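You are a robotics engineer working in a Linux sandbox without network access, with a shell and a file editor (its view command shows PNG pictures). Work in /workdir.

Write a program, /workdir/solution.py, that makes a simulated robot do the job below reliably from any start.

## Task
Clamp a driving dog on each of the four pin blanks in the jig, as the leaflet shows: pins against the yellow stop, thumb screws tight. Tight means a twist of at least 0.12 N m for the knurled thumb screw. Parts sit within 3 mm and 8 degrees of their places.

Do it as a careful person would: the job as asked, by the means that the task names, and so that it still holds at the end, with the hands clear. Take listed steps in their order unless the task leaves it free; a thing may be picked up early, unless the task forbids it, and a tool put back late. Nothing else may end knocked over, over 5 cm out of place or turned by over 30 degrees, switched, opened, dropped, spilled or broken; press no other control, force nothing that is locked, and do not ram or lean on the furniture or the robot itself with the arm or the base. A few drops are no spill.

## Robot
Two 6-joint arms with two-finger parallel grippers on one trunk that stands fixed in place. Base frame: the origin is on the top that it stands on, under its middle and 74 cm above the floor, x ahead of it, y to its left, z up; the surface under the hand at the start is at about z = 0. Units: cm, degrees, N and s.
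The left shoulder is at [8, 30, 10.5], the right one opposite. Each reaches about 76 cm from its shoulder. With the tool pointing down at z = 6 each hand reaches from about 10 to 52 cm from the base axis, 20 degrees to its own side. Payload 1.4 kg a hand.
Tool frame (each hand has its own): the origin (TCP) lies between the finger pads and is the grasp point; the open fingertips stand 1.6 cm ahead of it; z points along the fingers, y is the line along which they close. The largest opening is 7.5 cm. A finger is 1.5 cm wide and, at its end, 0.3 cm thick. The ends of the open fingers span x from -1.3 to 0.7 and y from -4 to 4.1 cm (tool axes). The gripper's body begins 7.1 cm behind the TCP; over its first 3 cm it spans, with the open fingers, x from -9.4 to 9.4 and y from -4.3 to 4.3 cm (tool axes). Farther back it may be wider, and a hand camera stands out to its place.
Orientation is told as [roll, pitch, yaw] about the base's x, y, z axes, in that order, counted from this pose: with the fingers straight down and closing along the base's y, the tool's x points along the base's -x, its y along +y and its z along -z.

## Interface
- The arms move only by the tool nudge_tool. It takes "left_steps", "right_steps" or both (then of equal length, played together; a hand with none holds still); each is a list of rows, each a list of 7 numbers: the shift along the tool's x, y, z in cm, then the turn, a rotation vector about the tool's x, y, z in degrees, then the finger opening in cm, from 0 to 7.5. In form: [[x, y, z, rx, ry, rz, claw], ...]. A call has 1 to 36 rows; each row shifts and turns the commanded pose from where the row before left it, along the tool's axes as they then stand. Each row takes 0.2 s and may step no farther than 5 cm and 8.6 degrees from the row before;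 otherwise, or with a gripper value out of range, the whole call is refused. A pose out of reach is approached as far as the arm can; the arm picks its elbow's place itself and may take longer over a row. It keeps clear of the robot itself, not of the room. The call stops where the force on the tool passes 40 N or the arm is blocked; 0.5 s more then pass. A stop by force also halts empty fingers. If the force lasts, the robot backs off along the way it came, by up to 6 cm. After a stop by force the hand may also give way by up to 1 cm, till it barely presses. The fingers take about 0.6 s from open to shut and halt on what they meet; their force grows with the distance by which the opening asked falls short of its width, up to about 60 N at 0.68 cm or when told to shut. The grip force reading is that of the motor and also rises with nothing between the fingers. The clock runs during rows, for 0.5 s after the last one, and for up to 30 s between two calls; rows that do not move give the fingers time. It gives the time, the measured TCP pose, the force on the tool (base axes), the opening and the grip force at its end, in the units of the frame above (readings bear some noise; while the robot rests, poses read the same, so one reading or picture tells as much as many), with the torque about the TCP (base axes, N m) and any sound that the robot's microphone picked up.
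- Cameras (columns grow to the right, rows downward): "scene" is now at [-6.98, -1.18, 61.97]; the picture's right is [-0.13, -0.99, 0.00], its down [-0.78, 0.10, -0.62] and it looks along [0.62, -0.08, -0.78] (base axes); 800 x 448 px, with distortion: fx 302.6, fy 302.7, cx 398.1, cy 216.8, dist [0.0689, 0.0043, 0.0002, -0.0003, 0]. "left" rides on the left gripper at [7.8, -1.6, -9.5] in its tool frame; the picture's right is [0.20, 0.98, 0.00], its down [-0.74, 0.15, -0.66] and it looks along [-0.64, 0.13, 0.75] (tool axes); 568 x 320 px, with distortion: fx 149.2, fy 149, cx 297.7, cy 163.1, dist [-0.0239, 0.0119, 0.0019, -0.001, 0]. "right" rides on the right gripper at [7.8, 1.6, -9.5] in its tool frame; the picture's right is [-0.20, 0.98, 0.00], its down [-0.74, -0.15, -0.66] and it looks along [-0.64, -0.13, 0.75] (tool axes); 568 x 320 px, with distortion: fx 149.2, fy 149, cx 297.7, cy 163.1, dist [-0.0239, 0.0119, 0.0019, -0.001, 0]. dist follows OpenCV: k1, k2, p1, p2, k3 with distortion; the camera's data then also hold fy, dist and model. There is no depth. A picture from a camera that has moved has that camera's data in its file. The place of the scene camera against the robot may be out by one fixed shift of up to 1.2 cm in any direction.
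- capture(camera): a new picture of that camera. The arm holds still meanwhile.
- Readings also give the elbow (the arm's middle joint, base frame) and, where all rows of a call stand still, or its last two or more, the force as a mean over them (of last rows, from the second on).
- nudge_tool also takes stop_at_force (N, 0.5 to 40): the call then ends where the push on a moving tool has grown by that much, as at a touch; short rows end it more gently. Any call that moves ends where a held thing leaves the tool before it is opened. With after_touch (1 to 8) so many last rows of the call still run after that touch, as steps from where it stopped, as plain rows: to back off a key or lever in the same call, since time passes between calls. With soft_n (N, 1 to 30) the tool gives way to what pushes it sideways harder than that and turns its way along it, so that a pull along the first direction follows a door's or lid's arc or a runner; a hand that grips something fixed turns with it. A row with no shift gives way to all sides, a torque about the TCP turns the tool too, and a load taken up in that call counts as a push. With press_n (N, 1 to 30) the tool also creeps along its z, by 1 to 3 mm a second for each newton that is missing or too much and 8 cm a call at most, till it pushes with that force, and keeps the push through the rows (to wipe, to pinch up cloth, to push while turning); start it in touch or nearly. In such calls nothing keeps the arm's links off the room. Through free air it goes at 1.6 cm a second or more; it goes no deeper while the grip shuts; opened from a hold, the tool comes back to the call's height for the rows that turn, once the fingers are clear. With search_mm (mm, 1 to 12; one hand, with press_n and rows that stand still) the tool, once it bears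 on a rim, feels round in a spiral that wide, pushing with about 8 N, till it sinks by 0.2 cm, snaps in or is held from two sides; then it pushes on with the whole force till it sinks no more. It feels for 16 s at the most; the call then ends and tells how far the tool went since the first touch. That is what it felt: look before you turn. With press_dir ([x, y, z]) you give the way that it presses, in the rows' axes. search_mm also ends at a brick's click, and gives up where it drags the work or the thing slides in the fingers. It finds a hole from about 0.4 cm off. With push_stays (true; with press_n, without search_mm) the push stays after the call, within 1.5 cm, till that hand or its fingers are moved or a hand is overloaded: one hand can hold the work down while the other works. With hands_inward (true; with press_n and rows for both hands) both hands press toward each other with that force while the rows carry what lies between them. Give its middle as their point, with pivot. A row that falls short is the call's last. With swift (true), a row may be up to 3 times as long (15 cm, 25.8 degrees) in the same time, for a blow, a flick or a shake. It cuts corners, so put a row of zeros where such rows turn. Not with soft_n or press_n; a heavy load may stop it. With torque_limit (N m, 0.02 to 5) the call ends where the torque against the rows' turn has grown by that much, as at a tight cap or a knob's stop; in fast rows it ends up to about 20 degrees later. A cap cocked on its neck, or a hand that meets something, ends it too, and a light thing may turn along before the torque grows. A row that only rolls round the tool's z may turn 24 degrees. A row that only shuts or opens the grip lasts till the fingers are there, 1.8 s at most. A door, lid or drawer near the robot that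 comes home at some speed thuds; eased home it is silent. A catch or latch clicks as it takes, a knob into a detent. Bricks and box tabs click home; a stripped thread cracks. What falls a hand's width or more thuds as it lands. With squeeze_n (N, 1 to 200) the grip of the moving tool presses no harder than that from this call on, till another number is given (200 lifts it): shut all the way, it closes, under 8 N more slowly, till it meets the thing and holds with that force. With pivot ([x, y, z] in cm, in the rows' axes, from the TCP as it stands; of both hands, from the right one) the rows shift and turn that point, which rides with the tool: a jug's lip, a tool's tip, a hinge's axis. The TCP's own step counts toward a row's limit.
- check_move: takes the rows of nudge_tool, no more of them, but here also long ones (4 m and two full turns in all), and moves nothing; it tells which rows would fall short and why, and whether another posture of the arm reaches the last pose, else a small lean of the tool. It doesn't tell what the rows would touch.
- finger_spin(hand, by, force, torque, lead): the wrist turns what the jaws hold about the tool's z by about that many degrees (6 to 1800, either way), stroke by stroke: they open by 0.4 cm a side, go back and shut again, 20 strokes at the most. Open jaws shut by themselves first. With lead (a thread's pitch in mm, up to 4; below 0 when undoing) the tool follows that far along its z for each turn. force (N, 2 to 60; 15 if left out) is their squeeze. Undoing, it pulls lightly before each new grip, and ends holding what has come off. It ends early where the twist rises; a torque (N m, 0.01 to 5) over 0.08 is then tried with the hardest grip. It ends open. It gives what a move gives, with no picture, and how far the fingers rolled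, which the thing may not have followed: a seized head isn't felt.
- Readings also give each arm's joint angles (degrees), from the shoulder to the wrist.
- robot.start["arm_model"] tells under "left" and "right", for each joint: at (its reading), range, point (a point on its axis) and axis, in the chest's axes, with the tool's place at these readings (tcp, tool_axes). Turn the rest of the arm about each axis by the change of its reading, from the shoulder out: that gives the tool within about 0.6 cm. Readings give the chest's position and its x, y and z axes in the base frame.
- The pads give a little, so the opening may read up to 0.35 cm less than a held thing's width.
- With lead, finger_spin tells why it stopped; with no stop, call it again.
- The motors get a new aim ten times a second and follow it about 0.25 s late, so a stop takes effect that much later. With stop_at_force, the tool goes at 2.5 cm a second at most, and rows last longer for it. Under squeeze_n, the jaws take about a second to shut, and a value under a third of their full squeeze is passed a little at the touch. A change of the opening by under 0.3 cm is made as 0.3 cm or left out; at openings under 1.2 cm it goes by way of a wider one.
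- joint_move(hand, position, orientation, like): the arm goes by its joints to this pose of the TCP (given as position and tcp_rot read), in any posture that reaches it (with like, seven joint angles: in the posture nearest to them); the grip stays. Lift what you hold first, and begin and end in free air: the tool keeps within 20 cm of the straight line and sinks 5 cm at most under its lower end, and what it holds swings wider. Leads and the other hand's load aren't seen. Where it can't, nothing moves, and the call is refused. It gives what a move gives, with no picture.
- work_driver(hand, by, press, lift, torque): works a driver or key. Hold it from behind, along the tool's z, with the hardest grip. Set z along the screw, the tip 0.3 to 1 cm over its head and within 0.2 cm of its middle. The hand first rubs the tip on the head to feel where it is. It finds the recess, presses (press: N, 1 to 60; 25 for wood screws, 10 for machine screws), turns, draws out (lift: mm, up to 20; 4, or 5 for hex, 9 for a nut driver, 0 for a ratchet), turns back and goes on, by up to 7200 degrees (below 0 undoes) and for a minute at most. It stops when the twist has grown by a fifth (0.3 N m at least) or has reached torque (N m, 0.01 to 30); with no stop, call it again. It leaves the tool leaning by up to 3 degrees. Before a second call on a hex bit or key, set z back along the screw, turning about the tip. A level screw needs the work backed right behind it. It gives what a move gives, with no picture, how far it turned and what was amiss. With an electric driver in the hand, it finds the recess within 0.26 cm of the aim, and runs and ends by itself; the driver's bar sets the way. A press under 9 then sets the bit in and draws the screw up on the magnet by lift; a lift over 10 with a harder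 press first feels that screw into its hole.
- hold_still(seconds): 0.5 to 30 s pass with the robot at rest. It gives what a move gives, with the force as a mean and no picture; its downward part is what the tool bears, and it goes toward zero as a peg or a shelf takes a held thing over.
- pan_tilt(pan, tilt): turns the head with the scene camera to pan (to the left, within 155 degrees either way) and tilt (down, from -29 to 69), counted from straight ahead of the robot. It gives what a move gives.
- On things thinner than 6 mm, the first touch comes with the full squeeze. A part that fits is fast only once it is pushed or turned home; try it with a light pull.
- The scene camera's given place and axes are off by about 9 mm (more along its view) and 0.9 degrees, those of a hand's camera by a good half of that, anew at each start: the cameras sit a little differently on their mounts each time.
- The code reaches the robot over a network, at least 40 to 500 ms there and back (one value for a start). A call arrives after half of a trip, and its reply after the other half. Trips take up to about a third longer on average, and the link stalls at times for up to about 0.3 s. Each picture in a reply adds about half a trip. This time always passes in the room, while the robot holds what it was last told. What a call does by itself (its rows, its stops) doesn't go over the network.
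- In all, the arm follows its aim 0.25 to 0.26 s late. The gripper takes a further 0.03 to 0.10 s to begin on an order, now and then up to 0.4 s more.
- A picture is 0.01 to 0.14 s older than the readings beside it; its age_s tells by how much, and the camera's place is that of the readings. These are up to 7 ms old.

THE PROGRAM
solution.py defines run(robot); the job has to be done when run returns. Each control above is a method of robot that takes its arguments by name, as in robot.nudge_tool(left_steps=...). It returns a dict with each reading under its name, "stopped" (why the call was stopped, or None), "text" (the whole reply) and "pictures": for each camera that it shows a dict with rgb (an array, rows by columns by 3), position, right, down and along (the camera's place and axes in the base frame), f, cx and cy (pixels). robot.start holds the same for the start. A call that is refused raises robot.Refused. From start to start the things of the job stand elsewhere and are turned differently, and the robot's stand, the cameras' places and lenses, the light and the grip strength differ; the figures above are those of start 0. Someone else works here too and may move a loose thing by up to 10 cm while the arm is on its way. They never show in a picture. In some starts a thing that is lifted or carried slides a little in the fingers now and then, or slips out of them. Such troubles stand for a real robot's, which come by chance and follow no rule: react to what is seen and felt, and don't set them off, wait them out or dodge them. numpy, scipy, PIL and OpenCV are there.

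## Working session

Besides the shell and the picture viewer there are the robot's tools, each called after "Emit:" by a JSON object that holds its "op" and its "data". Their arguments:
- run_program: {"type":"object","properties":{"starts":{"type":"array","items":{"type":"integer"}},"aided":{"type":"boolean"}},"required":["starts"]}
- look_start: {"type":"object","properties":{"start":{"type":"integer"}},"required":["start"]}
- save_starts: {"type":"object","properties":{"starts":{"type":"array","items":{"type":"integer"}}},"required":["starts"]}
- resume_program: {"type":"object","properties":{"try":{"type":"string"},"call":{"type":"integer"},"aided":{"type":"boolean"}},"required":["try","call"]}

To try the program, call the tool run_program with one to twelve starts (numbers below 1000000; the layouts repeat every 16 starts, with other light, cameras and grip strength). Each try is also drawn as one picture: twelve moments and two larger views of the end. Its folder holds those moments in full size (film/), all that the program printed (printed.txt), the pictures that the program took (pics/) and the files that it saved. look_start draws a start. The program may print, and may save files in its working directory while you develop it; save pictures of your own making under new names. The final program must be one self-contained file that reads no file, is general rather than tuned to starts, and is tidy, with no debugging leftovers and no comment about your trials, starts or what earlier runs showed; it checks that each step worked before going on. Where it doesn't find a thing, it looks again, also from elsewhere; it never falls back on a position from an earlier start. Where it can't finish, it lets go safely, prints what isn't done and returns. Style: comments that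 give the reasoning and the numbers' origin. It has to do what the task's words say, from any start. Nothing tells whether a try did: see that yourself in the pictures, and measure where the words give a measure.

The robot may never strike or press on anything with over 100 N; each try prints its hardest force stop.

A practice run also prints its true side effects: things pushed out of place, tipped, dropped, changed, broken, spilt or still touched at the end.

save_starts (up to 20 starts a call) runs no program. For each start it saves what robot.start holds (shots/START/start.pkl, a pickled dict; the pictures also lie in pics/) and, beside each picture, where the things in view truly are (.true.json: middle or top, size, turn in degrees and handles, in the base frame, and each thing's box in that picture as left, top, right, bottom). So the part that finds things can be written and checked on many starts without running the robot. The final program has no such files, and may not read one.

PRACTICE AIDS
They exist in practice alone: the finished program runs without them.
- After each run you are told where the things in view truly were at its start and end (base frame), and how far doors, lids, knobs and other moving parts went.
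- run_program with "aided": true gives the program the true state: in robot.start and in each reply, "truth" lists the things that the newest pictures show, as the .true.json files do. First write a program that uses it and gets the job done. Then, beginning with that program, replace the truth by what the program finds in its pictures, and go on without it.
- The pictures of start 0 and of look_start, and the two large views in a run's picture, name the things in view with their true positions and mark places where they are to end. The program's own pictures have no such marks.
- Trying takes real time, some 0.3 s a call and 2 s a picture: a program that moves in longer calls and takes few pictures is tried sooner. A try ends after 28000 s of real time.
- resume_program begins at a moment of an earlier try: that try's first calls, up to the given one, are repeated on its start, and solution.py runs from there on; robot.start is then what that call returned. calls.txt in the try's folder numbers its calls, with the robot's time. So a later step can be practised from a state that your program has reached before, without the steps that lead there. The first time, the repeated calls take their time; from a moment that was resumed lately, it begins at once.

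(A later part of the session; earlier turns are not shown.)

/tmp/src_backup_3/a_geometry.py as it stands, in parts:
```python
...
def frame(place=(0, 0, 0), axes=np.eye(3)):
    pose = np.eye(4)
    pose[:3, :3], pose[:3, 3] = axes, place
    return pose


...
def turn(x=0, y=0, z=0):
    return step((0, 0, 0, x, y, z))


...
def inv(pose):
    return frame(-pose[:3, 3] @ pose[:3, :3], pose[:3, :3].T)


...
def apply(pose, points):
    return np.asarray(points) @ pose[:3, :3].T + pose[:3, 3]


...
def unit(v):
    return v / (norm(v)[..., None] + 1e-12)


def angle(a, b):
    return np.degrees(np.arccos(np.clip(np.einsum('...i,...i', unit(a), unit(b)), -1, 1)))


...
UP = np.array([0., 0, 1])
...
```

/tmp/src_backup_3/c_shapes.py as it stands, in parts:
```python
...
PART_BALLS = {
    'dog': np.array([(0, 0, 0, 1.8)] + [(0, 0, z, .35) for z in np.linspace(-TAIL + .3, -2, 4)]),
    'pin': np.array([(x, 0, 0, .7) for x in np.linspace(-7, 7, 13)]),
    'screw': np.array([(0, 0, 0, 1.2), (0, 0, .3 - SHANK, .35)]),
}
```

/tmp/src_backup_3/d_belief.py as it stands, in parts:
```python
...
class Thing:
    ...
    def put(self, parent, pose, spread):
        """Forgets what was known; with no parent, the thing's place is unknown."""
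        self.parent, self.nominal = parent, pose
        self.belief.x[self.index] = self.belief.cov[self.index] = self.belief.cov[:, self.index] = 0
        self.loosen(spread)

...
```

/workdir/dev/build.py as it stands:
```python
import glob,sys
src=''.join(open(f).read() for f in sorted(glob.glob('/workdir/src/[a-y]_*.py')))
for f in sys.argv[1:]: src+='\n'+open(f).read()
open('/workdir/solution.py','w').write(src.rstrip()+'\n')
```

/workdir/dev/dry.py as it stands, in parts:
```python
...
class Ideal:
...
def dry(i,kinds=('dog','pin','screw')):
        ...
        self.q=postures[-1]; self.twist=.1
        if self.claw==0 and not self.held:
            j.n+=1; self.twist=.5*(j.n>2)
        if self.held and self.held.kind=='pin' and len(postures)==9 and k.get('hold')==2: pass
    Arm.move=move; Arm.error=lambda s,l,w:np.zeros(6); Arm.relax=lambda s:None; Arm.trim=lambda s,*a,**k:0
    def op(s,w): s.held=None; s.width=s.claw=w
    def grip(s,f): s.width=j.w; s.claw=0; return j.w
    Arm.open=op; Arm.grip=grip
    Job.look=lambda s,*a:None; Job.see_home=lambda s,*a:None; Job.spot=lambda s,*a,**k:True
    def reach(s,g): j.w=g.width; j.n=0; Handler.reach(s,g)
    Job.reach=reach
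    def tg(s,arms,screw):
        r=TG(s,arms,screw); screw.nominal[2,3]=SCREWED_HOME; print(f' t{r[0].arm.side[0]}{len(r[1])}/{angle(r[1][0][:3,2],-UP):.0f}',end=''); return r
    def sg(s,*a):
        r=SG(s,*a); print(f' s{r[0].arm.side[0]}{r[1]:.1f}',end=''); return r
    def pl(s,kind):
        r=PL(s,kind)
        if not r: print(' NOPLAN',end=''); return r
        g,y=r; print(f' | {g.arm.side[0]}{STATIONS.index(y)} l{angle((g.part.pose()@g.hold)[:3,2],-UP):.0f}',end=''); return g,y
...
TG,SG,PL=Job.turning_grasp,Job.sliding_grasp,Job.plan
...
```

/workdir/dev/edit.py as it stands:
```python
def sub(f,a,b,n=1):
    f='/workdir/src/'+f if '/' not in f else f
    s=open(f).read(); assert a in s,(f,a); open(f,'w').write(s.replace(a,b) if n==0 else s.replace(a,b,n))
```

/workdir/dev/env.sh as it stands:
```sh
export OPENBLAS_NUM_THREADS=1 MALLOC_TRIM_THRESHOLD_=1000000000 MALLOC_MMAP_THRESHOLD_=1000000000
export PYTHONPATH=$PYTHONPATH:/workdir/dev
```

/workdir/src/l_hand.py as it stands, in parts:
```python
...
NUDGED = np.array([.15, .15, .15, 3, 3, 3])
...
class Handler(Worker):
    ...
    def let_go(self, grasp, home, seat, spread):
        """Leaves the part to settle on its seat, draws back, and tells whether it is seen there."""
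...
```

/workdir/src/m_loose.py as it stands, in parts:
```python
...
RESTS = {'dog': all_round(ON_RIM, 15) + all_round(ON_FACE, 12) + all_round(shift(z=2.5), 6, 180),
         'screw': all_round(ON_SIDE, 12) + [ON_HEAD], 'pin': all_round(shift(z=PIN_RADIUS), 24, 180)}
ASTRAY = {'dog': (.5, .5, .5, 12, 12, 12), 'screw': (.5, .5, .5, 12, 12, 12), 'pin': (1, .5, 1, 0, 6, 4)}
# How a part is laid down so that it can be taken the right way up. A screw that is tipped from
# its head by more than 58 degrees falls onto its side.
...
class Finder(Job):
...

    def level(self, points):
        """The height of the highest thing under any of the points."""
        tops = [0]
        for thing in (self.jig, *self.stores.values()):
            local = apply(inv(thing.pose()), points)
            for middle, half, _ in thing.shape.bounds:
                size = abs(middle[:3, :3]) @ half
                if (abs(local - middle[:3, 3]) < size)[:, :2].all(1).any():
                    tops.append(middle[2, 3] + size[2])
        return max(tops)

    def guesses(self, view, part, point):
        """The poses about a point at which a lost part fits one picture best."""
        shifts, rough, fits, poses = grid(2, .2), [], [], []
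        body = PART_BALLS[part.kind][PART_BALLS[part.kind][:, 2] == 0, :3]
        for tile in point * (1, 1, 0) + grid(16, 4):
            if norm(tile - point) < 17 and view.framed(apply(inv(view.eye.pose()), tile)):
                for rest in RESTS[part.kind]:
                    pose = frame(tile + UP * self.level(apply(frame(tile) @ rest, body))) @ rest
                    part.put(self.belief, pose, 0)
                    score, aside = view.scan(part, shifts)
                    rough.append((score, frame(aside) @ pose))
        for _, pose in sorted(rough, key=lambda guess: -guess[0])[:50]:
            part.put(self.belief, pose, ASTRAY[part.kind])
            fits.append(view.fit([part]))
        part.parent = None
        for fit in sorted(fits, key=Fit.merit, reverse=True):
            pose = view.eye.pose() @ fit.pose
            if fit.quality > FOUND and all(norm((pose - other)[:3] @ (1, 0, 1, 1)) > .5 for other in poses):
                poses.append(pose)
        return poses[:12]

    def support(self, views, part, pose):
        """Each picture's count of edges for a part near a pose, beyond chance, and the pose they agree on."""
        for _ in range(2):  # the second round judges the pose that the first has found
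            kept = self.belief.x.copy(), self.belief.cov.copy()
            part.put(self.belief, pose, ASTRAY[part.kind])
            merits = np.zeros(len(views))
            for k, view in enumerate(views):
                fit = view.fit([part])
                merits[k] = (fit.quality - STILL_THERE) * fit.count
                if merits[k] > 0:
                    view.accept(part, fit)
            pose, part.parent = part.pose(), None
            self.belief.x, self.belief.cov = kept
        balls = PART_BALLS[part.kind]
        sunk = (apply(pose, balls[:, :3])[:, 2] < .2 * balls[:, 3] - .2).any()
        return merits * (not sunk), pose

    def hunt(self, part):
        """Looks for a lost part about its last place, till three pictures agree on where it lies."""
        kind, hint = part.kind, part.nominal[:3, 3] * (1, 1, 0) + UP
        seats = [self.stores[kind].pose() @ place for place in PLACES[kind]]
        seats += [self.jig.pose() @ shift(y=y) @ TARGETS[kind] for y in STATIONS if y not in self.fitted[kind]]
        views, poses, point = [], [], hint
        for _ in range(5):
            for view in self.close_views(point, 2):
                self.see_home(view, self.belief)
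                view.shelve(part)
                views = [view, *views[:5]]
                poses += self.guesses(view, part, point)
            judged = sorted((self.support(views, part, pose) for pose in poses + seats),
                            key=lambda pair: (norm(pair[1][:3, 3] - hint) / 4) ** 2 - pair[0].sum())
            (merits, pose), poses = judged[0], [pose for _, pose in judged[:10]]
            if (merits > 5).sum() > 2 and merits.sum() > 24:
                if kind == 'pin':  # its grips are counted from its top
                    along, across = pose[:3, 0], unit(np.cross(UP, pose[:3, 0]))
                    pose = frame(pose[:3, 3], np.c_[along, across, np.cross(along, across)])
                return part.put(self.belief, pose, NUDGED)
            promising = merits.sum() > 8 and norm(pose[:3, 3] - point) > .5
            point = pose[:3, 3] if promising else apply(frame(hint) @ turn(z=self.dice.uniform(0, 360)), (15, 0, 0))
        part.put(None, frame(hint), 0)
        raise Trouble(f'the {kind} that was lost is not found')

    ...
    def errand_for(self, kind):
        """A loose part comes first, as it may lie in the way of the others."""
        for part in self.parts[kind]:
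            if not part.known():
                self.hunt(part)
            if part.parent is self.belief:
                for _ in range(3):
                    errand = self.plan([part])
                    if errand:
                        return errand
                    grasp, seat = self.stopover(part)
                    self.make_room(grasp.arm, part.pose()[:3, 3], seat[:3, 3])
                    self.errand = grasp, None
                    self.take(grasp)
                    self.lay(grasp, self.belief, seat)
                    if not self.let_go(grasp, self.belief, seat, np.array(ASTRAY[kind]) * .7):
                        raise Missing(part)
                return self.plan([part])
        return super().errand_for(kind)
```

```bash
cd /workdir; cat src/g_arm.py; sed -n 1,87p src/a_geometry.py
```

```text
# ---------------------------------------------------------------------------------- the arms

def camera_pose(picture):
    axes = np.c_[picture['right'], picture['down'], picture['along']]
    return frame(picture['position'], Rotation.from_matrix(axes).as_matrix())


def finger_shape(width):
    """The fingers' outline as their own camera sees it."""
    tip, toe, knee, hip = (.49, .08, 1.61), (.6, .29, 1.52), (.66, .76, -1.31), (.7, 1.92, -4.2)
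    heel, back = (-.73, .08, 1.62), (-4, .08, -2.88)
    lines = [(tip, toe), (toe, knee), (knee, hip)] + [(heel, tip), (back, heel)] * (width > 4.4)
    shape, seen = Shape(), np.array([1., 0, -1])
    for side in (-1, 1):
        for ends in (np.array(lines) + (0, width / 2, 0)) * (1, side, 1):
            shape.edges.append((*ends, seen, seen, False))
    shape.lumps.append(np.zeros((1, 4)))
    return shape.done()


# How far a command must lead each joint to move it down and up, at first; each move refines it.
LEAD = np.outer((-1, 1), (.45, 1.05, 1.05, .95, .7, .7))
# Friction grows with the load on a joint. The lead's factor with no load, and for each unit of it:
IDLE, LOADED = np.array([1, .15, .1, .85, 1, 1]), np.array([0, .85, .95, 1.3, 0, 0])
BACK = 4.5  # an empty hand comes and goes along its fingers, from this far


class Arm:
    """An arm with its camera: where it truly is, and how to get it where it should be."""

    def __init__(self, robot, belief, side):
        self.robot, self.belief, self.side = robot, belief, side
        self.chain = Chain(robot.start, side)
        # The readings miss a zero offset, play in the gears and sag under the hand's weight in
        # each joint, and a small shift and tilt of the whole arm. The sizes were measured by
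        # looking at the jig from many postures.
        self.offset = belief.add([1.2] * 6)
        self.play = belief.add([.03, .02, .02, .02, .03, .03])
        self.sag = belief.add([0, .3, .4, .7, 1, 2])
        belief.x[self.play], belief.x[self.sag] = (.13, .03, .01, .02, .04, .04), (0, .3, 0, 1.3, 1.9, 2.5)
        self.stand = Thing(belief, 'stand', belief, frame(self.chain.base), (.2, .2, .2, .7, .9, 0))
        self.lean = np.zeros(6)  # which end of its play each joint is at, from -1 to 1
        self.q, self.held = None, None
        self.read(robot.start)
        self.aim, self.rest = self.reading, self.q  # the commanded pose, and the same in angles
        mount = inv(self.reading) @ camera_pose(robot.start['pictures'][side])
        self.eye = Thing(belief, 'camera', self, mount, [.45] * 3 + [.5] * 3)
        self.fingers = Thing(belief, 'fingers', self)
        self.claw = min(self.width, 7.5)
        self.lead = LEAD

    def read(self, reply):
        axes = Rotation.from_euler('xyz', reply[self.side + '_tcp_rot'], degrees=True).as_matrix()
        self.reading = frame(reply[self.side + '_position'], axes) @ DOWNWARD
        self.width, self.twist = reply[self.side + '_width'], reply[self.side + '_moment'][2]
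        # The angles come in tenths of a degree, nearly a millimetre at the hand. The position
        # comes ten times finer, so it is used to sharpen them.
        q = np.array(reply[self.side + '_joint angles'])[JOINTS]
        trust = np.repeat((5., 1.), 3)
        slopes = self.chain.jacobian(q) * trust[:, None]
        miss = gap(self.chain.tool(q), self.reading) * trust
        self.note(q + np.linalg.solve(slopes.T @ slopes + np.eye(6), slopes.T @ miss))

    def note(self, q):
        """Follows the joints through their play; the error model ages as they move."""
        if self.q is not None:
            play = np.maximum(abs(self.belief.x[self.play]), .03)
            self.lean = np.clip(self.lean + (q - self.q) / play, -1, 1)
            # No weight holds the base joint at one end of its play, so it is the least sure.
            self.loosen(np.minimum(np.sqrt(abs(q - self.q)) * (.1, .025, .025, .025, .03, .025), .15))
        self.q, self.load = q, self.weight(q)

    def loosen(self, spread):
        self.belief.loosen(self.offset, spread)

    def weight(self, q):
        """The lever of the hand's weight about each joint, in units of 30 cm."""
        points, axes, tool = self.chain.joints(q)
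        return (np.cross(apply(tool, (-4, 0, -10)) - points, -UP) * axes).sum(1) / 30

    def error(self, lean, load):
        x = self.belief.x
        return x[self.offset] - x[self.play] * lean + x[self.sag] * load

    def angles(self):
        """The joints' true angles."""
        return self.q + self.error(self.lean, self.load)

    def footing(self):
        """What turns poses that the chain gives into true ones."""
        return self.stand.pose() @ frame(-self.chain.base)

    def pose(self):
        return self.footing() @ self.chain.tool(self.angles())

    def unknowns(self):
        return np.r_[self.offset, self.play, self.sag, self.stand.index]

    def solve(self, poses):
        return self.chain.solve(inv(self.footing()) @ poses)

    def behind(self, pose, back=BACK):
        """The pose drawn back along the fingers, as far as the joints' limits allow."""
        poses = line(pose, pose @ shift(z=-back), 9)
        return poses[max(np.cumprod(self.chain.margin(self.solve(poses)) > 1).sum() - 1, 0)]

    def balls(self, postures, hand):
        centres, radii = self.chain.balls(postures, hand)
        return apply(self.footing(), centres), radii

    def hand(self, width, camera=True):
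        """The hand's balls at an opening."""
        balls = HAND_BALLS[:, :4].copy()
        balls[:, 1] += HAND_BALLS[:, 4] * width / 2
        if camera:
            eye = self.eye.local()
            balls = np.r_[balls, [[*apply(eye, (0, 0, -.9)), 1.6], [3, eye[1, 3] / 2, -11, 1.2]]]
        return balls

    def send(self, commands, **options):
        """Sends joint commands as rows of tool steps, keeping exact track of the commanded pose."""
        rows = []
        for aim in self.chain.tool(np.array(commands)):
            count = int(max(norm(gap(self.aim, aim).reshape(2, 3)) / (4.95, 8.4))) + 1
            for part in line(self.aim, aim, count):
                row = np.rint(gap(self.aim, part) * np.repeat((100, 10), 3)) / np.repeat((100, 10), 3)
                rows.append([*row.tolist(), float(self.claw)])
                self.aim = self.aim @ step(row)
        self.rest = commands[-1]
        for k in range(0, len(rows), 36):
            reply = self.robot.nudge_tool(**{self.side + '_steps': rows[k:k + 36]}, **options)
            if reply['stopped'] or 'out of reach' in reply['text']:
                self.read(reply)
                self.resync()
                raise Stopped(f"{self.side} arm: {reply['stopped'] or 'out of reach'}")
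        return reply

    def resync(self):
        """After a stop the commanded pose is unknown; a move to where the hand stands sets it anew."""
        place = self.reading[:3, 3].tolist()
        axes = Rotation.from_matrix((self.reading @ DOWNWARD)[:3, :3]).as_euler('xyz', degrees=True)
        self.aim, self.rest = self.reading, self.q
        like = np.insert(self.q, 2, 0).tolist()
        with suppress(self.robot.Refused):
            self.read(self.robot.joint_move(hand=self.side, position=place, orientation=axes.tolist(), like=like))

    def check(self, postures):
        if self.chain.margin(np.array(postures)).min() < -5:
            raise Trouble(f'that is out of reach of the {self.side} arm')

    def move(self, postures, hold=1, free=True, **options):
        """Leads the joints through true postures, one a row, and returns how far each fell short.

        A joint moves only while its command leads it by more than its friction takes, so the
        command runs ahead of each moving joint. In the last row it drops back, or the joint
        would creep on. In free air, what the joints fall short by corrects the lead.
        """
        self.check(postures)
        at, lean, way = self.angles(), self.lean, np.zeros(6)
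        begin, command, commands, readings = self.q, self.rest, [], []
        for goal in postures:
            moving = abs(goal - at) > .03
            way = np.where(moving, np.sign(goal - at), way)
            at, lean = np.where(moving, goal, at), np.where(moving, way, lean)
            load = self.weight(goal)
            readings.append(at - self.error(lean, load))
            leads = self.lead * (IDLE + LOADED * abs(load))
            lead = np.where(way > 0, leads[1], leads[0])
            command = np.where(moving, readings[-1] + lead, command)
            commands.append(command)
        rest = np.where(way == 0, command, readings[-1] + .3 * lead + .7 * leads.mean(0))
        reply = self.send(commands + [command] * hold + [rest], **options)
        for q in readings[:-1]:
            self.note(q)
        self.read(reply)
        short = (readings[-1] - self.q) * abs(way)
        if free:
            stuck = (abs(self.q - begin) < .04) & (short * way > 0)
            change = np.clip(.5 * short + .06 * way * stuck, -.25, .25)
            self.lead = np.clip(self.lead + change * np.array([way < 0, way > 0]), LEAD - 1, LEAD + 1)
        return short

    def glide(self, path, pace=1., **options):
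        """Follows a chain of postures at an even speed, starting and ending gently."""
        self.check(path)
        path = np.r_[[self.angles()], path]
        tools = self.chain.tool(path)
        steps = np.array([norm(gap(a, b).reshape(2, 3)) for a, b in zip(tools, tools[1:])])
        # Near a stretched elbow the large joints race, which the robot takes for a blow.
        steps = np.c_[steps / (4.2, 7), abs(np.diff(path[:, 1:3], axis=0)) / 5]
        effort = np.r_[0, np.cumsum(steps.max(1) + 1e-6)] / pace
        count = int(effort[-1] + 1.8)
        speeds = np.minimum(np.minimum(np.arange(count) + 1, count - np.arange(count)), 2)
        marks = np.cumsum(speeds) / speeds.sum() * effort[-1]
        return self.move(np.transpose([np.interp(marks, effort, joint) for joint in path.T]), **options)

    def straight(self, goal, pace=.3, **options):
        """Takes the tool to a pose along a straight line."""
        return self.glide(self.solve(line(self.pose(), goal, 8)), pace, **options)

    def lift(self, height):
        """Raises the tool straight up or, at the end of the arm's reach, by the shoulder alone."""
        goal = shift(z=height) @ self.pose()
        path = self.solve(line(self.pose(), goal, 8))
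        self.glide(path if self.chain.margin(path).min() > -2 else [self.posture_for((0, 0, 0), goal[:3, 3], [1])], .2)

    def posture_for(self, point, target, joints):
        """The posture that brings a point of the tool nearest to a target by these joints alone."""
        q, target = self.angles(), apply(inv(self.footing()), target)
        for _ in range(4):
            points, axes, tool = self.chain.joints(q)
            tip = apply(tool, point)
            levers = np.radians(np.cross(axes, tip - points))[joints].T
            rows = [2] if len(joints) == 1 else [0, 1, 2]  # one joint alone only sets the height
            q[joints] += np.linalg.lstsq(levers[rows], (target - tip)[rows], rcond=.05)[0]
        return q

    def place_of(self, point, q):
        return apply(self.footing() @ self.chain.tool(q), point)

    def trim(self, point, target, within, level=False):
        """Lines a point of the tool up with a target, and returns the miss that is left.

        Each joint slips in jerks of some 0.2 degrees. That is 2 mm for the large ones but under
        1 mm for the wrist, so the wrist does the aiming. The shoulder moves the hand almost
        straight up and down. It only follows if level is asked for; otherwise the aim is at
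        the spot where the point will arrive once the shoulder alone lowers it.
        """
        begin = self.angles()
        for attempt in range(10):
            q = self.angles()
            miss = self.place_of(point, self.posture_for(point, target, [1])) - target
            high = level and abs(self.place_of(point, q)[2] - target[2]) > 1.5 * within
            if norm(miss) < within * (1 + attempt / 15) and not high or attempt == 9:
                return norm(miss)
            upright = self.pose()[2, 2] < -.45  # a level tool's wrist cannot move it outward
            goal = self.posture_for(point, target, [1, 3 if upright else 2, 4])
            goal = np.where(abs(goal - q) > (9, 0, .6 * within, 1.2 * within, 1.5 * within, 9), goal, q)
            if not high:
                goal[1] = q[1]
            goal = np.clip(goal, begin - 3, begin + 3)  # more would mean that the hand is held up
            self.move([goal], hold=int(abs(goal - q).max() > .25))

    def relax(self):
        """Takes the push off whatever the hand touches."""
        self.read(self.send([self.q + self.lead.mean(0)] * 2))

    def grip(self, squeeze):
        """Shuts the fingers with a force and returns the opening they come to rest at."""
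        self.claw = 0
        self.read(self.send([self.rest] * 4, squeeze_n=squeeze))
        return self.width

    def open(self, width):
        self.held = None
        for _ in range(2):
            if self.claw != width or abs(self.width - width) > .5:
                self.claw = width
                # While a push bends the wrist by 3 degrees, the robot calls its pose out of reach.
                with suppress(Stopped):
                    self.read(self.send([self.rest] * 2))


"""Clamps a driving dog on each of four pin blanks, in the leaflet's order: dogs, pins, thumb screws.

The holes leave under a millimetre of room, while the arms read centimetres wrong and stick in
their joints. So the program keeps one estimate (a Kalman filter) of where each thing is and of how
each arm and camera errs, feeds it by fitting the things' outlines to the pictures, and steers the
joints with their friction allowed for. Units: cm, degrees, N. A pose is a 4 x 4 matrix.
"""
from contextlib import suppress

import cv2
import numpy as np
from scipy.fft import irfft2, rfft2
from scipy.optimize import linear_sum_assignment
from scipy.sparse.csgraph import dijkstra
from scipy.spatial.transform import Rotation


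class Trouble(Exception):
    """A step did not work; the text says what was seen or felt."""


class Stopped(Trouble):
    """The robot did not carry a move through."""


class Missing(Trouble):
    def __init__(self, thing):
        super().__init__(f'the {thing.kind} is not seen where it should be')
        self.thing = thing


# ---------------------------------------------------------------------------------- geometry

def frame(place=(0, 0, 0), axes=np.eye(3)):
    pose = np.eye(4)
    pose[:3, :3], pose[:3, 3] = axes, place
    return pose


def shift(x=0, y=0, z=0):
    return frame((x, y, z))


def turn(x=0, y=0, z=0):
    return step((0, 0, 0, x, y, z))


def step(move):
    """The pose reached by a shift (first three numbers) and a rotation vector (last three)."""
    return frame(move[:3], cv2.Rodrigues(np.radians(np.array(move[3:], float)))[0])


def inv(pose):
    return frame(-pose[:3, 3] @ pose[:3, :3], pose[:3, :3].T)


def gap(a, b):
    """The step, in a's axes, that leads from pose a to pose b."""
    d = inv(a) @ b
    return np.r_[d[:3, 3], Rotation.from_matrix(d[:3, :3]).as_rotvec(degrees=True)]


def apply(pose, points):
    return np.asarray(points) @ pose[:3, :3].T + pose[:3, 3]


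def norm(v):
    return np.sqrt(np.einsum('...i,...i', v, v))


def unit(v):
    return v / (norm(v)[..., None] + 1e-12)


def angle(a, b):
    return np.degrees(np.arccos(np.clip(np.einsum('...i,...i', unit(a), unit(b)), -1, 1)))


def line(a, b, count):
    """Poses along the straight way from a to b, without a itself."""
    return np.array([a @ step(gap(a, b) * k / count) for k in range(1, count + 1)])


UP = np.array([0., 0, 1])
DOWNWARD = np.diag([-1., 1, -1, 1])  # the tool's pose at roll = pitch = yaw = 0
```

```bash
cd /workdir; cat src/c_shapes.py | sed -n 1,166p; sed -n 20,60p src/h_room.py; cat dev/layouts.py dev/show.py | head -80
```

```text
# ------------------------------------------------------------------------------------ shapes
# All sizes were measured by fitting these outlines to close pictures from several sides.

class Shape:
    """Edges for the cameras to find, convex lumps that hide things, and bounds for the arms."""

    def __init__(self):
        self.edges, self.lumps, self.bounds = [], [], []

    @staticmethod
    def layout(outline, level, axis):
        points = np.full((len(outline), 3), float(level))
        points[:, [(axis + 1) % 3, (axis + 2) % 3]] = outline
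        return points

    def prism(self, outline, low, high, axis=2, smooth=False, lumps=(slice(None),), foot=True):
        """An anticlockwise outline drawn out along an axis.

        A smooth side shows only as a silhouette. lumps splits a hollow outline into convex parts.
        Without foot, the lower edges are left out: they are lost in shadow or in the next part.
        """
        a, b, end = self.layout(outline, low, axis), self.layout(outline, high, axis), np.eye(3)[axis]
        sides = unit(np.cross(np.roll(a, -1, 0) - a, end))
        for i in range(len(a)):
            self.edges += [(b[i - 1], b[i], sides[i - 1], end, False),
                           (a[i], b[i], sides[i - 1], sides[i], smooth)]
            if foot:
                self.edges.append((a[i - 1], a[i], sides[i - 1], -end, False))
        for part in lumps:
            sides = unit(np.cross(np.roll(a[part], -1, 0) - a[part], end))
            self.lumps.append(np.c_[np.r_[sides, [end, -end]],
                                    np.r_[(sides * a[part]).sum(1), high, -low]])
        axes = np.roll(np.eye(3), 2 - axis, 1)
        corner, far = a.min(0), b.max(0)
        self.bounds.append((frame((corner + far) / 2, axes), (far - corner) @ axes / 2, smooth))
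        return self

    def box(self, x0, x1, y0, y1, z0, z1, **options):
        return self.prism([(x0, y0), (x1, y0), (x1, y1), (x0, y1)], z0, z1, **options)

    @staticmethod
    def circle(middle, radius, count):
        t = (np.arange(count) + .5) * 2 * np.pi / count
        return middle + radius * (1 + 3.3 / count ** 2) * np.c_[np.cos(t), np.sin(t)]

    def rod(self, radius, low, high, axis=2, middle=(0, 0), **options):
        return self.prism(self.circle(middle, radius, 24), low, high, axis, True, **options)

    def rim(self, radius, level, axis=2, middle=(0, 0), facing=1):
        """The mouth of a hole."""
        a, out = self.layout(self.circle(middle, radius, 16), level, axis), np.eye(3)[axis] * facing
        self.edges += [(a[i - 1], a[i], out, out, False) for i in range(16)]
        return self

    def done(self):
        """Packs the lists into arrays and lays points 1.2 mm apart along the edges."""
        a, b, self.face1, self.face2, self.smooth = map(np.array, zip(*self.edges))
        counts = np.ceil(norm(b - a) / .12).astype(int)
        self.owner = np.repeat(np.arange(len(a)), counts)
        along = np.concatenate([(np.arange(n) + .5) / n for n in counts])[:, None]
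        self.points = a[self.owner] + along * (b - a)[self.owner]
        self.strides = ((b - a) / counts[:, None])[self.owner]
        self.middles = (a + b) / 2
        self.planes = np.concatenate(self.lumps)
        self.first = np.cumsum([0] + [len(lump) for lump in self.lumps[:-1]])
        corner, far = np.r_[a, b].min(0), np.r_[a, b].max(0)
        self.hull = (frame((corner + far) / 2), (far - corner) / 2, False)
        return self

    def hides(self, eye, points):
        """Whether the sight lines from eye to the points pass through the shape."""
        rise = (points - eye) @ self.planes[:, :3].T + 1e-9
        reach = (self.planes[:, 3] - .03 - self.planes[:, :3] @ eye) / rise
        enter = np.maximum.reduceat(np.where(rise < 0, reach, 0), self.first, 1)
        leave = np.minimum.reduceat(np.where(rise > 0, reach, 1), self.first, 1)
        return (enter < leave).any(1)


# The jig's origin is on the table under the middle of the row of holes; x points to the stop.
STATIONS = (-10.5, -3.5, 3.5, 10.5)
RAIL_TOP, STOP_FACE, AXIS_HEIGHT = 4.02, 2.13, 5.64
V_BLOCKS, V_HALF = (-10.6, -3.4), .7


def jig_shape():
    jig = Shape().box(-12.71, 3.25, -15.86, 15.86, 0, .86, foot=False)
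    jig.box(-1.19, 1.23, -12.98, 12.98, .86, RAIL_TOP).box(STOP_FACE, 3.12, -12.96, 12.96, .86, 6.34)
    cheek = np.array([(RAIL_TOP, .775), (4.49, .775), (4.86, .924), (4.86, 1.21), (RAIL_TOP, 1.21)])
    vee = np.array([(0, .86), (1.49, .86), (1.49, 6.05), (1.24, 6.05), (0, 4.815),
                    (-1.24, 6.05), (-1.49, 6.05), (-1.49, .86)])
    for y in STATIONS:
        jig.prism(cheek, y - 1.4, y + 1.4, 1).prism(cheek[::-1] * (1, -1), y - 1.4, y + 1.4, 1)
        jig.rim(.37, RAIL_TOP, middle=(0, y))
        for x in V_BLOCKS:
            jig.prism(vee + (y, 0), x - V_HALF, x + V_HALF, 0, lumps=(slice(5), [4, 5, 6, 7, 0]))
    return jig.done()


# A dog's origin is the middle of its ring, x along the bore, z toward the threaded boss.
BOSS_TOP, TAIL = 1.9, 4.6
# A screw's origin is the middle of its head, a pin's its own middle with x along it.
HEAD_RADIUS, HEAD_HALF, SHANK = 1.09, .5, 2.3
PIN_RADIUS, PIN_HALF = .6, 7.5


def dog_shape():
    dog = Shape().rod(1.7, -.69, .69, 0).rim(.78, .69, 0).rim(.78, -.69, 0, facing=-1)
    dog.rod(.65, 1.4, BOSS_TOP, foot=False).rim(.3, BOSS_TOP)
    return dog.rod(.3, -TAIL, -1.5).done()


def rest_shape():
    rest = Shape()
    for side in (-1, 1):
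        y0, y1 = sorted((3.43 * side, 5. * side))
        rest.box(-8.2, 8.2, y0, y1, 0, 2)
        for x in np.add.outer(PIN_PLACES, (-1.035, 1.035)).ravel():
            rest.box(x - .345, x + .345, y0, y1, 2, 2.68, foot=False)
        rest.box(7.4 * side - .8, 7.4 * side + .8, -3.43, 3.43, 0, .8)
    return rest.done()


def sheet_at(height):
    """How far behind its easel's middle the leaflet is at a height: it leans back by 30 degrees."""
    return height * .571 - 9.9


def leaflet_shape():
    """An A3 sheet on an easel. Only the sheet is sought; the easel is given its full width."""
    low, high = (sheet_at(.4), .4), (sheet_at(26.1), 26.1)
    sheet = Shape().prism([low, (low[0] + .3, .3), (high[0] + .3, 26), high], -21.2, 21.2, 0)
    corners = np.array([(-21.2, *low), (21.2, *low), (21.2, *high), (-21.2, *high)])
    front = np.array([0, -.87, .5])
    sheet.edges = [(corners[i - 1], corners[i], front, -front, False) for i in range(4)]
    sheet.bounds = [(shift(0, sheet_at(13.2), 13.2) @ turn(-30), np.array([21.2, .3, 15]), False),
                    (shift(0, 5.5, 10) @ turn(20), np.array([21.2, .3, 10.6]), False),
                    (shift(0, 0, .3), np.array([21.2, 9.65, .3]), False)]
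    return sheet.done()


PIN_PLACES = (-6.3, -2.1, 2.1, 6.3)
SHAPES = {
    'jig': jig_shape(),
    'leaflet': leaflet_shape(),
    'dog': dog_shape(),
    'pin': Shape().rod(PIN_RADIUS, .06 - PIN_HALF, PIN_HALF - .06, 0).done(),
    'screw': Shape().rod(HEAD_RADIUS, -HEAD_HALF, HEAD_HALF).rod(.3, -SHANK, -.4).done(),
    'dog block': Shape().box(-5.75, 5.75, -5.25, 5.25, 0, 2.8).done(),
    'pin rest': rest_shape(),
    'screw block': Shape().box(-4.5, 4.5, -4.5, 4.5, 0, 1.72).done(),
}
STORES = {'dog': 'dog block', 'pin': 'pin rest', 'screw': 'screw block'}
# where the parts wait in their stores
PLACES = {
    'dog': [shift(x, y, 5) @ turn(z=90) for x in (-3.2, 3.2) for y in (-3.2, 3.2)],
    'pin': [shift(x, 0, 2.6) @ turn(z=90) for x in PIN_PLACES],
    'screw': [shift(x, y, 2.7) for x in (-2.6, 2.6) for y in (-2.6, 2.6)],
}
# balls (x, y, z, radius) round a part that is carried
PART_BALLS = {
    'dog': np.array([(0, 0, 0, 1.8)] + [(0, 0, z, .35) for z in np.linspace(-TAIL + .3, -2, 4)]),
    'pin': np.array([(x, 0, 0, .7) for x in np.linspace(-7, 7, 13)]),
    'screw': np.array([(0, 0, 0, 1.2), (0, 0, .3 - SHANK, .35)]),
}



class Room:
    """What one arm has to keep clear of, and ways through it."""

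    def __init__(self, bench, arm, width, skip=(), alone=False, loaded=False):
        self.arm, self.hand, self.open_to = arm, arm.hand(width), bench.open_to()
        if loaded and arm.held:
            balls = PART_BALLS[arm.held.kind]
            self.hand = np.r_[self.hand, np.c_[apply(arm.held.local(), balls[:, :3]), balls[:, 3]]]
        self.outer = (self.hand[:, 3] > .6) | (self.hand[:, 2] > 1)
        # The leaflet is light and only roughly known, and the robot stops well short of itself.
        self.solids = []
        for thing in bench.things:
            if thing.known() and thing not in skip and thing is not arm.held:
                pose, pad = thing.pose(), 1.5 * (thing is bench.leaflet)
                self.solids += [(pose @ middle, half, round_, pad) for middle, half, round_ in thing.shape.bounds]
        self.balls = MAST + (0, 0, 0, 2)
        for other in bench.arms:
            if other is not arm:
                centres, radii = other.balls(other.angles(), other.hand(other.width)[::3])
                self.balls = np.r_[self.balls, np.c_[centres, radii + 5][:2 if alone else None]]
        self.middles = np.array([pose[:3, 3] for pose, *_ in self.solids]).reshape(-1, 3)
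        self.extents = np.array([abs(pose[:3, :3]) @ half + pad for pose, half, _, pad in self.solids]).reshape(-1, 3)

    def clearance(self, postures, floor=0.):
        """The least distance from the arm to anything, for each posture."""
        centres, radii = self.arm.balls(postures, self.hand)
        links = len(LINK_BALLS)
        least = np.minimum((centres[:, links:, 2] - radii[links:]).min(1) - floor, FAR)
        least = np.minimum(least, apart(centres[:, 2:], radii[2:], self.balls[None, :, :3], self.balls[:, 3]))
        # The robot keeps the hand off its own arm by the readings, up to 0.7 cm beyond these balls.
        # That gap is known exactly, so it counts threefold.
        own = self.arm.chain.balls(postures - self.arm.error(0, self.arm.load), self.hand[self.outer])[0]
        least = np.minimum(least, 3 * apart(own[:, links:], self.hand[self.outer, 3], own[:, :6], radii[:6] + .7))
        low, high = (centres - radii[:, None]).min(1) - FAR, (centres + radii[:, None]).max(1) + FAR
        for (pose, half, round_, pad), middle, extent in zip(self.solids, self.middles, self.extents):
            near = np.flatnonzero(((low < middle + extent) & (high > middle - extent)).all(1))
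            which, ball = np.nonzero(centres[near, :, 2] - radii < middle[2] + extent[2] + FAR)
            if len(which):
                out = abs((centres[near[which], ball] - middle) @ pose[:3, :3])
                if round_:
from show import *
def bench(i,cls=None):
    st=start_of(i); b=(cls or Bench)(Fake(st)); v=b.view(None,st['pictures']['scene'])
    b.find(b.jig,v); b.find(b.leaflet,v)
    T=[x for k in STARTS if k%16==i%16 for x in truth_of(k)]
    for th in b.stores.values():
        t=[x for x in T if x['name'].startswith(th.kind)]
        if b.find(th,v) and t: b.belief.learn(b.belief,th,shift(*t[0]['centre'][:2])@frame(axes=th.pose()[:3,:3]),np.diag([400,400,0,0,0,0.]))
        elif t: th.put(b.belief,shift(*t[0]['centre'][:2])@turn(z=t[0]['yaw']),ON_TABLE)
    if i%16 in(3,12): b.jig.put(b.belief,shift(25.4,-37),ON_TABLE)
    if i%16==6: b.jig.put(b.belief,shift(35.4,-37),ON_TABLE)
    return b
from lib import *
def draw(view,items,s=2,crop=None,flip=None):
    """items: (group, fit-or-None, colour)"""
    im=cv2.resize(np.clip(view.image[...,::-1]*1.15,0,255).astype(np.uint8),None,fx=s,fy=s,interpolation=cv2.INTER_CUBIC)
    for g,f,col in items:
        P,S=view.outline(g,max(1.,4/s))
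        M=f.pose if f is not None and f.count else inv(view.eye.pose())@g[0].pose()
        for u in view.pixels(apply(M,P)):
            cv2.circle(im,tuple(np.rint(((u+.5)*s-.5)*16).astype(int)),12,col,-1,cv2.LINE_AA,4)
    if crop: x,y,w,h=[int(v) for v in crop]; im=im[max(0,y*s):(y+h)*s,max(0,x*s):(x+w)*s]
    return im[::-1,::-1].copy() if (view.size[1]==320 if flip is None else flip) else im
class Fake:
    def __init__(s,st): s.start=st
STARTS=sorted(int(d) for d in os.listdir('/workdir/shots'))
```

```bash
cd /workdir; . dev/env.sh; cp -r src /tmp/src_backup_4; cat > /tmp/e.py <<'EOF'
from edit import sub
f='m_loose.py'
sub(f,"""# How a part is laid down so""","""FLAT = np.array([.5, .5, .03, 1, 1, 10])  # in the base's axes: a part that lies flat can only slide and turn
# How a part is laid down so""")
sub(f,'''    def level(self, points):
        """The height of the highest thing under any of the points."""
        tops = [0]
        for thing in (self.jig, *self.stores.values()):
            local = apply(inv(thing.pose()), points)
            for middle, half, _ in thing.shape.bounds:
                size = abs(middle[:3, :3]) @ half
                if (abs(local - middle[:3, 3]) < size)[:, :2].all(1).any():
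                    tops.append(middle[2, 3] + size[2])
        return max(tops)
''','''    def level(self, kind, pose):
        """The height of the highest thing under a part's body."""
        tops, balls = [0], PART_BALLS[kind]
        for thing in (self.jig, *self.stores.values()):
            local = apply(inv(thing.pose()) @ pose, balls[balls[:, 2] == 0, :3])
            for middle, half, _ in thing.shape.bounds:
                size = abs(middle[:3, :3]) @ half
                if (abs(local - middle[:3, 3]) < size)[:, :2].all(1).any():
                    tops.append(middle[2, 3] + size[2])
        return max(tops)

    def settled(self, kind, pose):
        """The nearest pose in which a part lies flat on what is under it, and the spread about that."""
        rest = min(RESTS[kind], key=lambda rest: angle(rest[2, :3], pose[2, :3]))[2]
        pose = pose @ turn(*unit(np.cross(rest[:3], pose[2, :3])) * angle(rest[:3], pose[2, :3]))
        pose[2, 3] = rest[3] + self.level(kind, pose)
        return pose, np.kron(np.eye(2), pose[:3, :3].T) * FLAT
''')
sub(f,"""        body = PART_BALLS[part.kind][PART_BALLS[part.kind][:, 2] == 0, :3]
""","")
sub(f,"self.level(apply(frame(tile) @ rest, body))","self.level(part.kind, frame(tile) @ rest)")
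sub(f,"def support(self, views, part, pose):","def support(self, views, part, pose, spread):")
sub(f,"""            part.put(self.belief, pose, ASTRAY[part.kind])
            merits =""","""            part.put(self.belief, pose, spread)
            merits =""")
sub(f,"self.support(views, part, pose) for pose in poses + seats","self.support(views, part, pose, ASTRAY[kind]) for pose in poses + seats")
sub(f,"""                if kind == 'pin':  # its grips are counted from its top
                    along, across = pose[:3, 0], unit(np.cross(UP, pose[:3, 0]))
                    pose = frame(pose[:3, 3], np.c_[along, across, np.cross(along, across)])
                return part.put(self.belief, pose, NUDGED)
""","""                # The pictures tell height and tilt poorly, so it is taken to lie flat if that fits too.
                flat, spread = self.settled(kind, pose)
                lying, flat = self.support(views, part, flat, spread)
                pose, spread = (flat, spread / 2) if lying.sum() > .6 * merits.sum() else (pose, NUDGED)
                return part.put(self.belief, pose, spread)
""")
sub(f,"if not self.let_go(grasp, self.belief, seat, np.array(ASTRAY[kind]) * .7):","if not self.let_go(grasp, self.belief, *self.settled(kind, seat)):")
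sub('/workdir/dev/dry.py',"def pl(s,kind):\n        r=PL(s,kind)","def pl(s,parts):\n        r=PL(s,parts)")
EOF
python /tmp/e.py; python dev/build.py; ls /tmp/*.py | head -30; ls /tmp/found* | wc -l; cat dev/lib.py | head -30
```

```text
/tmp/c.py
/tmp/e.py
/tmp/e1.py
/tmp/e2.py
/tmp/e3.py
/tmp/e4.py
/tmp/j.py
/tmp/m.py
/tmp/m2.py
/tmp/t.py
/tmp/t1.py
/tmp/t2.py
/tmp/t3.py
/tmp/t4.py
/tmp/v.py
18
"""dev helper: load the src modules into one namespace"""
import glob, os, sys, pickle, json, time
os.environ.setdefault('OPENBLAS_NUM_THREADS','1')
for _f in sorted(glob.glob('/workdir/src/[a-y]_*.py')):
    exec(compile(open(_f).read(),_f,'exec'),globals())
np.set_printoptions(precision=2,suppress=True,linewidth=200)
def start_of(i): return pickle.load(open(f'/workdir/shots/{i}/start.pkl','rb'))
def truth_of(i):
    out={}
    for c in ('scene','left','right'):
        for t in json.load(open(f'/workdir/shots/{i}/pics/000_{c}.true.json'))['things']: out[(t['name'],*t['centre'])]=t
    return list(out.values())
def tile(ims,cols,out='/tmp/a.jpg'):
    h=max(i.shape[0] for i in ims); w=max(i.shape[1] for i in ims)
    ims=[np.pad(i,((0,h-i.shape[0]),(0,w-i.shape[1]),(0,0))) for i in ims]
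    while len(ims)%cols: ims.append(np.zeros_like(ims[0]))
    cv2.imwrite(out,np.vstack([np.hstack(ims[r:r+cols]) for r in range(0,len(ims),cols)]),[1,90])
```

```bash
cd /workdir; . dev/env.sh; grep -l found /tmp/t*.py; for f in $(grep -l 'found{' /tmp/t*.py /tmp/m*.py); do echo == $f; cat $f; done; cd dev; (timeout 550 python dry.py 0 1 > /tmp/dry0.txt 2>&1 &); timeout 550 python dry.py 3 6 15; cat /tmp/dry0.txt
```

```text
/tmp/t.py
== /tmp/t.py
from drops import *
import post; post.log=lambda *a:None
C=cases(); sel=[int(a) for a in sys.argv[2:]] or range(len(C))
for n in sel:
    run,kind,D=C[n]; t=true_place(run,kind,D); c=np.array(t['centre'],float); row=f'{n} {run[4:]} {kind}:'
    V=[]; t0=time.time()
    J=load(run,D[-1][1]); part=[p for p in J.parts[kind] if not p.known()][0]
    for d in D[:3]:
        j,v=open_view(run,d); j.see_home(v,j.belief); p=[p for p in j.parts[kind] if not p.known()][0]; v.shelve(p)
        v.belief,v.things=J.belief,J.things; v.eye=Thing(J.belief,'camera',J.belief,v.eye.pose(),[.07]*3+[.2]*3); V.append(v)
    hint=(D[0][5][:3,3]+c)/2*(1,1,0)
    seats=[J.stores[kind].pose()@p for p in PLACES[kind]]
    G=[J.support(V,part,p) for p in seats+[p for v in V for p in J.guesses(v,part,hint)]]
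    G.sort(key=lambda g:(norm(g[1][:3,3]-hint)/4)**2-sum(g[0]))
    mid={'dog':(0,0,-1.35),'screw':(0,0,-.9),'pin':(0,0,0)}[kind]
    m,pose=G[0]; print(row,m.round(),'e',norm(apply(pose,mid)-c).round(1),'z',pose[2,3].round(2),'tilt',angle(pose[:3,0 if kind=='pin' else 2],UP).round(),f'{time.time()-t0:.0f}s',flush=True)
    if kind=='pin':
        along,across=pose[:3,0],unit(np.cross(UP,pose[:3,0])); pose=frame(pose[:3,3],np.c_[along,across,np.cross(along,across)])
    part.put(J.belief,pose,NUDGED); J.robot=None; pickle.dump(post._state(J),open(f'/tmp/found{n}.pkl','wb'))
layout 3 leaflet True
   dog | r3 l8
  !! -0.2 70.6 right ['glide', 'go', 'reach', 'reach', 'take'] [[-2.0, 22.0, 74.0, 81.0, 90.0, 1.0], [-61.0, 19.0, 86.0, 68.0, 92.0, 12.0]]
layout 0 leaflet True
   dog | r3 l30Traceback (most recent call last):
  File "/workdir/dev/dry.py", line 51, in <module>
    for i in sys.argv[1:]: dry(int(i))
                           ~~~^^^^^^^^
  File "/workdir/dev/dry.py", line 42, in dry
    while len(j.done[kind])<4: j.fit_next(kind)
                               ~~~~~~~~~~^^^^^^
  File "/workdir/src/m_job.py", line 252, in fit_next
    self.place(*self.errand)
    ~~~~~~~~~~^^^^^^^^^^^^^^
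  File "/workdir/src/m_job.py", line 63, in place
    self.insert(grasp, self.jig, seat, RAIL_TOP + TAIL - AXIS_HEIGHT)
    ~~~~~~~~~~~^^^^^^^^^^^^^^^^^^^^^^^^^^^^^^^^^^^^^^^^^^^^^^^^^^^^^^
  File "/workdir/src/l_hand.py", line 149, in insert
    seat = self.bring(grasp, home, seat, self.way_in(part.kind, home.pose() @ seat))
  File "/workdir/src/l_hand.py", line 121, in bring
    self.see_held(arm, home)
    ~~~~~~~~~~~~~^^^^^^^^^^^
  File "/workdir/src/l_hand.py", line 49, in see_held
    view.explain(but=arm.held)
    ^^^^^^^^^^^^
AttributeError: 'NoneType' object has no attribute 'explain'Traceback (most recent call last):
  File "/workdir/dev/dry.py", line 51, in <module>
    for i in sys.argv[1:]: dry(int(i))
                           ~~~^^^^^^^^
  File "/workdir/dev/dry.py", line 42, in dry
    while len(j.done[kind])<4: j.fit_next(kind)
                               ~~~~~~~~~~^^^^^^
  File "/workdir/src/m_job.py", line 252, in fit_next
    self.place(*self.errand)
    ~~~~~~~~~~^^^^^^^^^^^^^^
  File "/workdir/src/m_job.py", line 63, in place
    self.insert(grasp, self.jig, seat, RAIL_TOP + TAIL - AXIS_HEIGHT)
    ~~~~~~~~~~~^^^^^^^^^^^^^^^^^^^^^^^^^^^^^^^^^^^^^^^^^^^^^^^^^^^^^^
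  File "/workdir/src/l_hand.py", line 149, in insert
    seat = self.bring(grasp, home, seat, self.way_in(part.kind, home.pose() @ seat))
  File "/workdir/src/l_hand.py", line 121, in bring
    self.see_held(arm, home)
    ~~~~~~~~~~~~~^^^^^^^^^^^
  File "/workdir/src/l_hand.py", line 49, in see_held
    view.explain(but=arm.held)
    ^^^^^^^^^^^^
AttributeError: 'NoneType' object has no attribute 'explain'
```

```bash
cd /workdir; . dev/env.sh; sed -i 's/Job.look=lambda s,\*a:None;/Job.look=lambda s,*a:None; Job.see_held=lambda s,*a:True;/' dev/dry.py; cd dev; (timeout 570 python dry.py 0 1 15 > /tmp/dry0.txt 2>&1 &); timeout 570 python dry.py 3 6 2; sleep 5; cat /tmp/dry0.txt
```

```text
layout 3 leaflet True
   dog | r3 l8
  !! -0.2 70.6 right ['glide', 'go', 'reach', 'reach', 'take'] [[-2.0, 22.0, 74.0, 81.0, 90.0, 1.0], [-61.0, 19.0, 86.0, 68.0, 92.0, 12.0]]
 | r1 l8 | r2 l8 | r0 l15
   pin | r2 l7 sr2.4 sr2.4 | r3 l0 sr2.4 sr2.4 | r0 l7 sr2.4 sr2.4 | r1 l7 sr2.4 sr2.4
   screw | r1 l7 tr25/5 | r0 l7 tr25/5 | r2 l7 tr25/5 | r3 l7 tr25/5
   ext +x+y-x-y [52.8  9.5 10.6 77.4] worst -0.21 ['reach', 'reach'] rows 3038 time 133
layout 6 leaflet True
   dog | r3 l8 | r2 l15 | r1 l15 | r0 l23
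   pin | r1 l12 sr2.4 sr2.4 | r0 l12 sr2.4 sr2.4 | r3 l7 sr2.4 sr2.4 | r2 l12 sr2.4 sr2.4
   screw | r2 l7 tr25/5 | r3 l7 tr25/5 | r1 l7 tr25/5 | r0 l15 tr25/5
   ext +x+y-x-y [53.7  1.8  5.9 75.1] worst 0.27 ['insert', 'place'] rows 2891 time 78
layout 2 leaflet True
   dog | r3 l30 | r2 l15 | r1 l7 | r0 l0
   pin | r0 l55 sr2.4 sr2.4 | r1 l64 sr2.4 sr2.4 | l2 l56 sl2.4 sl2.4 | l3 l60 sl2.4 sl2.4
   screw | l0 l15 tl19/15 | l1 l22 tl14/20 | r2 l23 tr17/20 | r3 l30 tr13/35
   ext +x+y-x-y [78.  38.7  7.5 44.9] worst 0.23 ['insert', 'place'] rows 2689 time 52
layout 0 leaflet True
   dog | r3 l30 | r2 l15 | r0 l7 | r1 l7
   pin | l0 l51 sl2.4 sl2.4 | l1 l60 sl2.4 sl2.4 | l2 l50 sl2.4 sl2.4 | l3 l60 sl2.4 sl2.4
   screw | r0 l15 tr25/5 | r1 l15 tr25/5 | r2 l22 tr16/20 | r3 l30 tr13/35
   ext +x+y-x-y [77.5 39.4  7.5 41.4] worst 0.23 ['insert', 'place'] rows 2773 time 54
layout 1 leaflet True
   dog | r0 l0 | r1 l0 | r3 l8 | r2 l8
   pin | l3 l7 sl2.4 sl2.4 | l2 l7 sl2.4 sl2.4 | r0 l17 sr2.4 sr2.4 | r1 l23 sr2.4 sr2.4
   screw | r0 l7 tr25/5 | r1 l7 tr25/5 | r2 l7 tr25/5 | r3 l15 tr25/5
   ext +x+y-x-y [52.9 40.1  6.5 62.4] worst 0.31 ['reach', 'reach'] rows 3010 time 83
layout 15 leaflet True
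   dog | r3 l30 | r2 l15 | r0 l7 | r1 l7
   pin | l0 l37 sl2.4 sl2.4 | l1 l47 sl2.4 sl2.4 | l2 l57 sl2.4 sl2.4 NOPLAN
  !! -0.7 -10.9 left ['glide', 'straight', 'draw_closer', 'errand_for', 'errand_for'] [[10.0, 54.0, 61.0, 15.0, 89.0, -0.0], [16.0, 46.0, 74.0, 12.0, 109.0, 17.0]]
 | l3 l59 sl2.4 sl2.4
   screw | r0 l15 tr25/5 | r1 l22 tr25/5 | r2 l22 tr16/20 | r3 l30 tr13/35
   ext +x+y-x-y [79.7 39.4 10.3 46.9] worst -0.72 ['draw_closer', 'errand_for'] rows 2897 time 58
```

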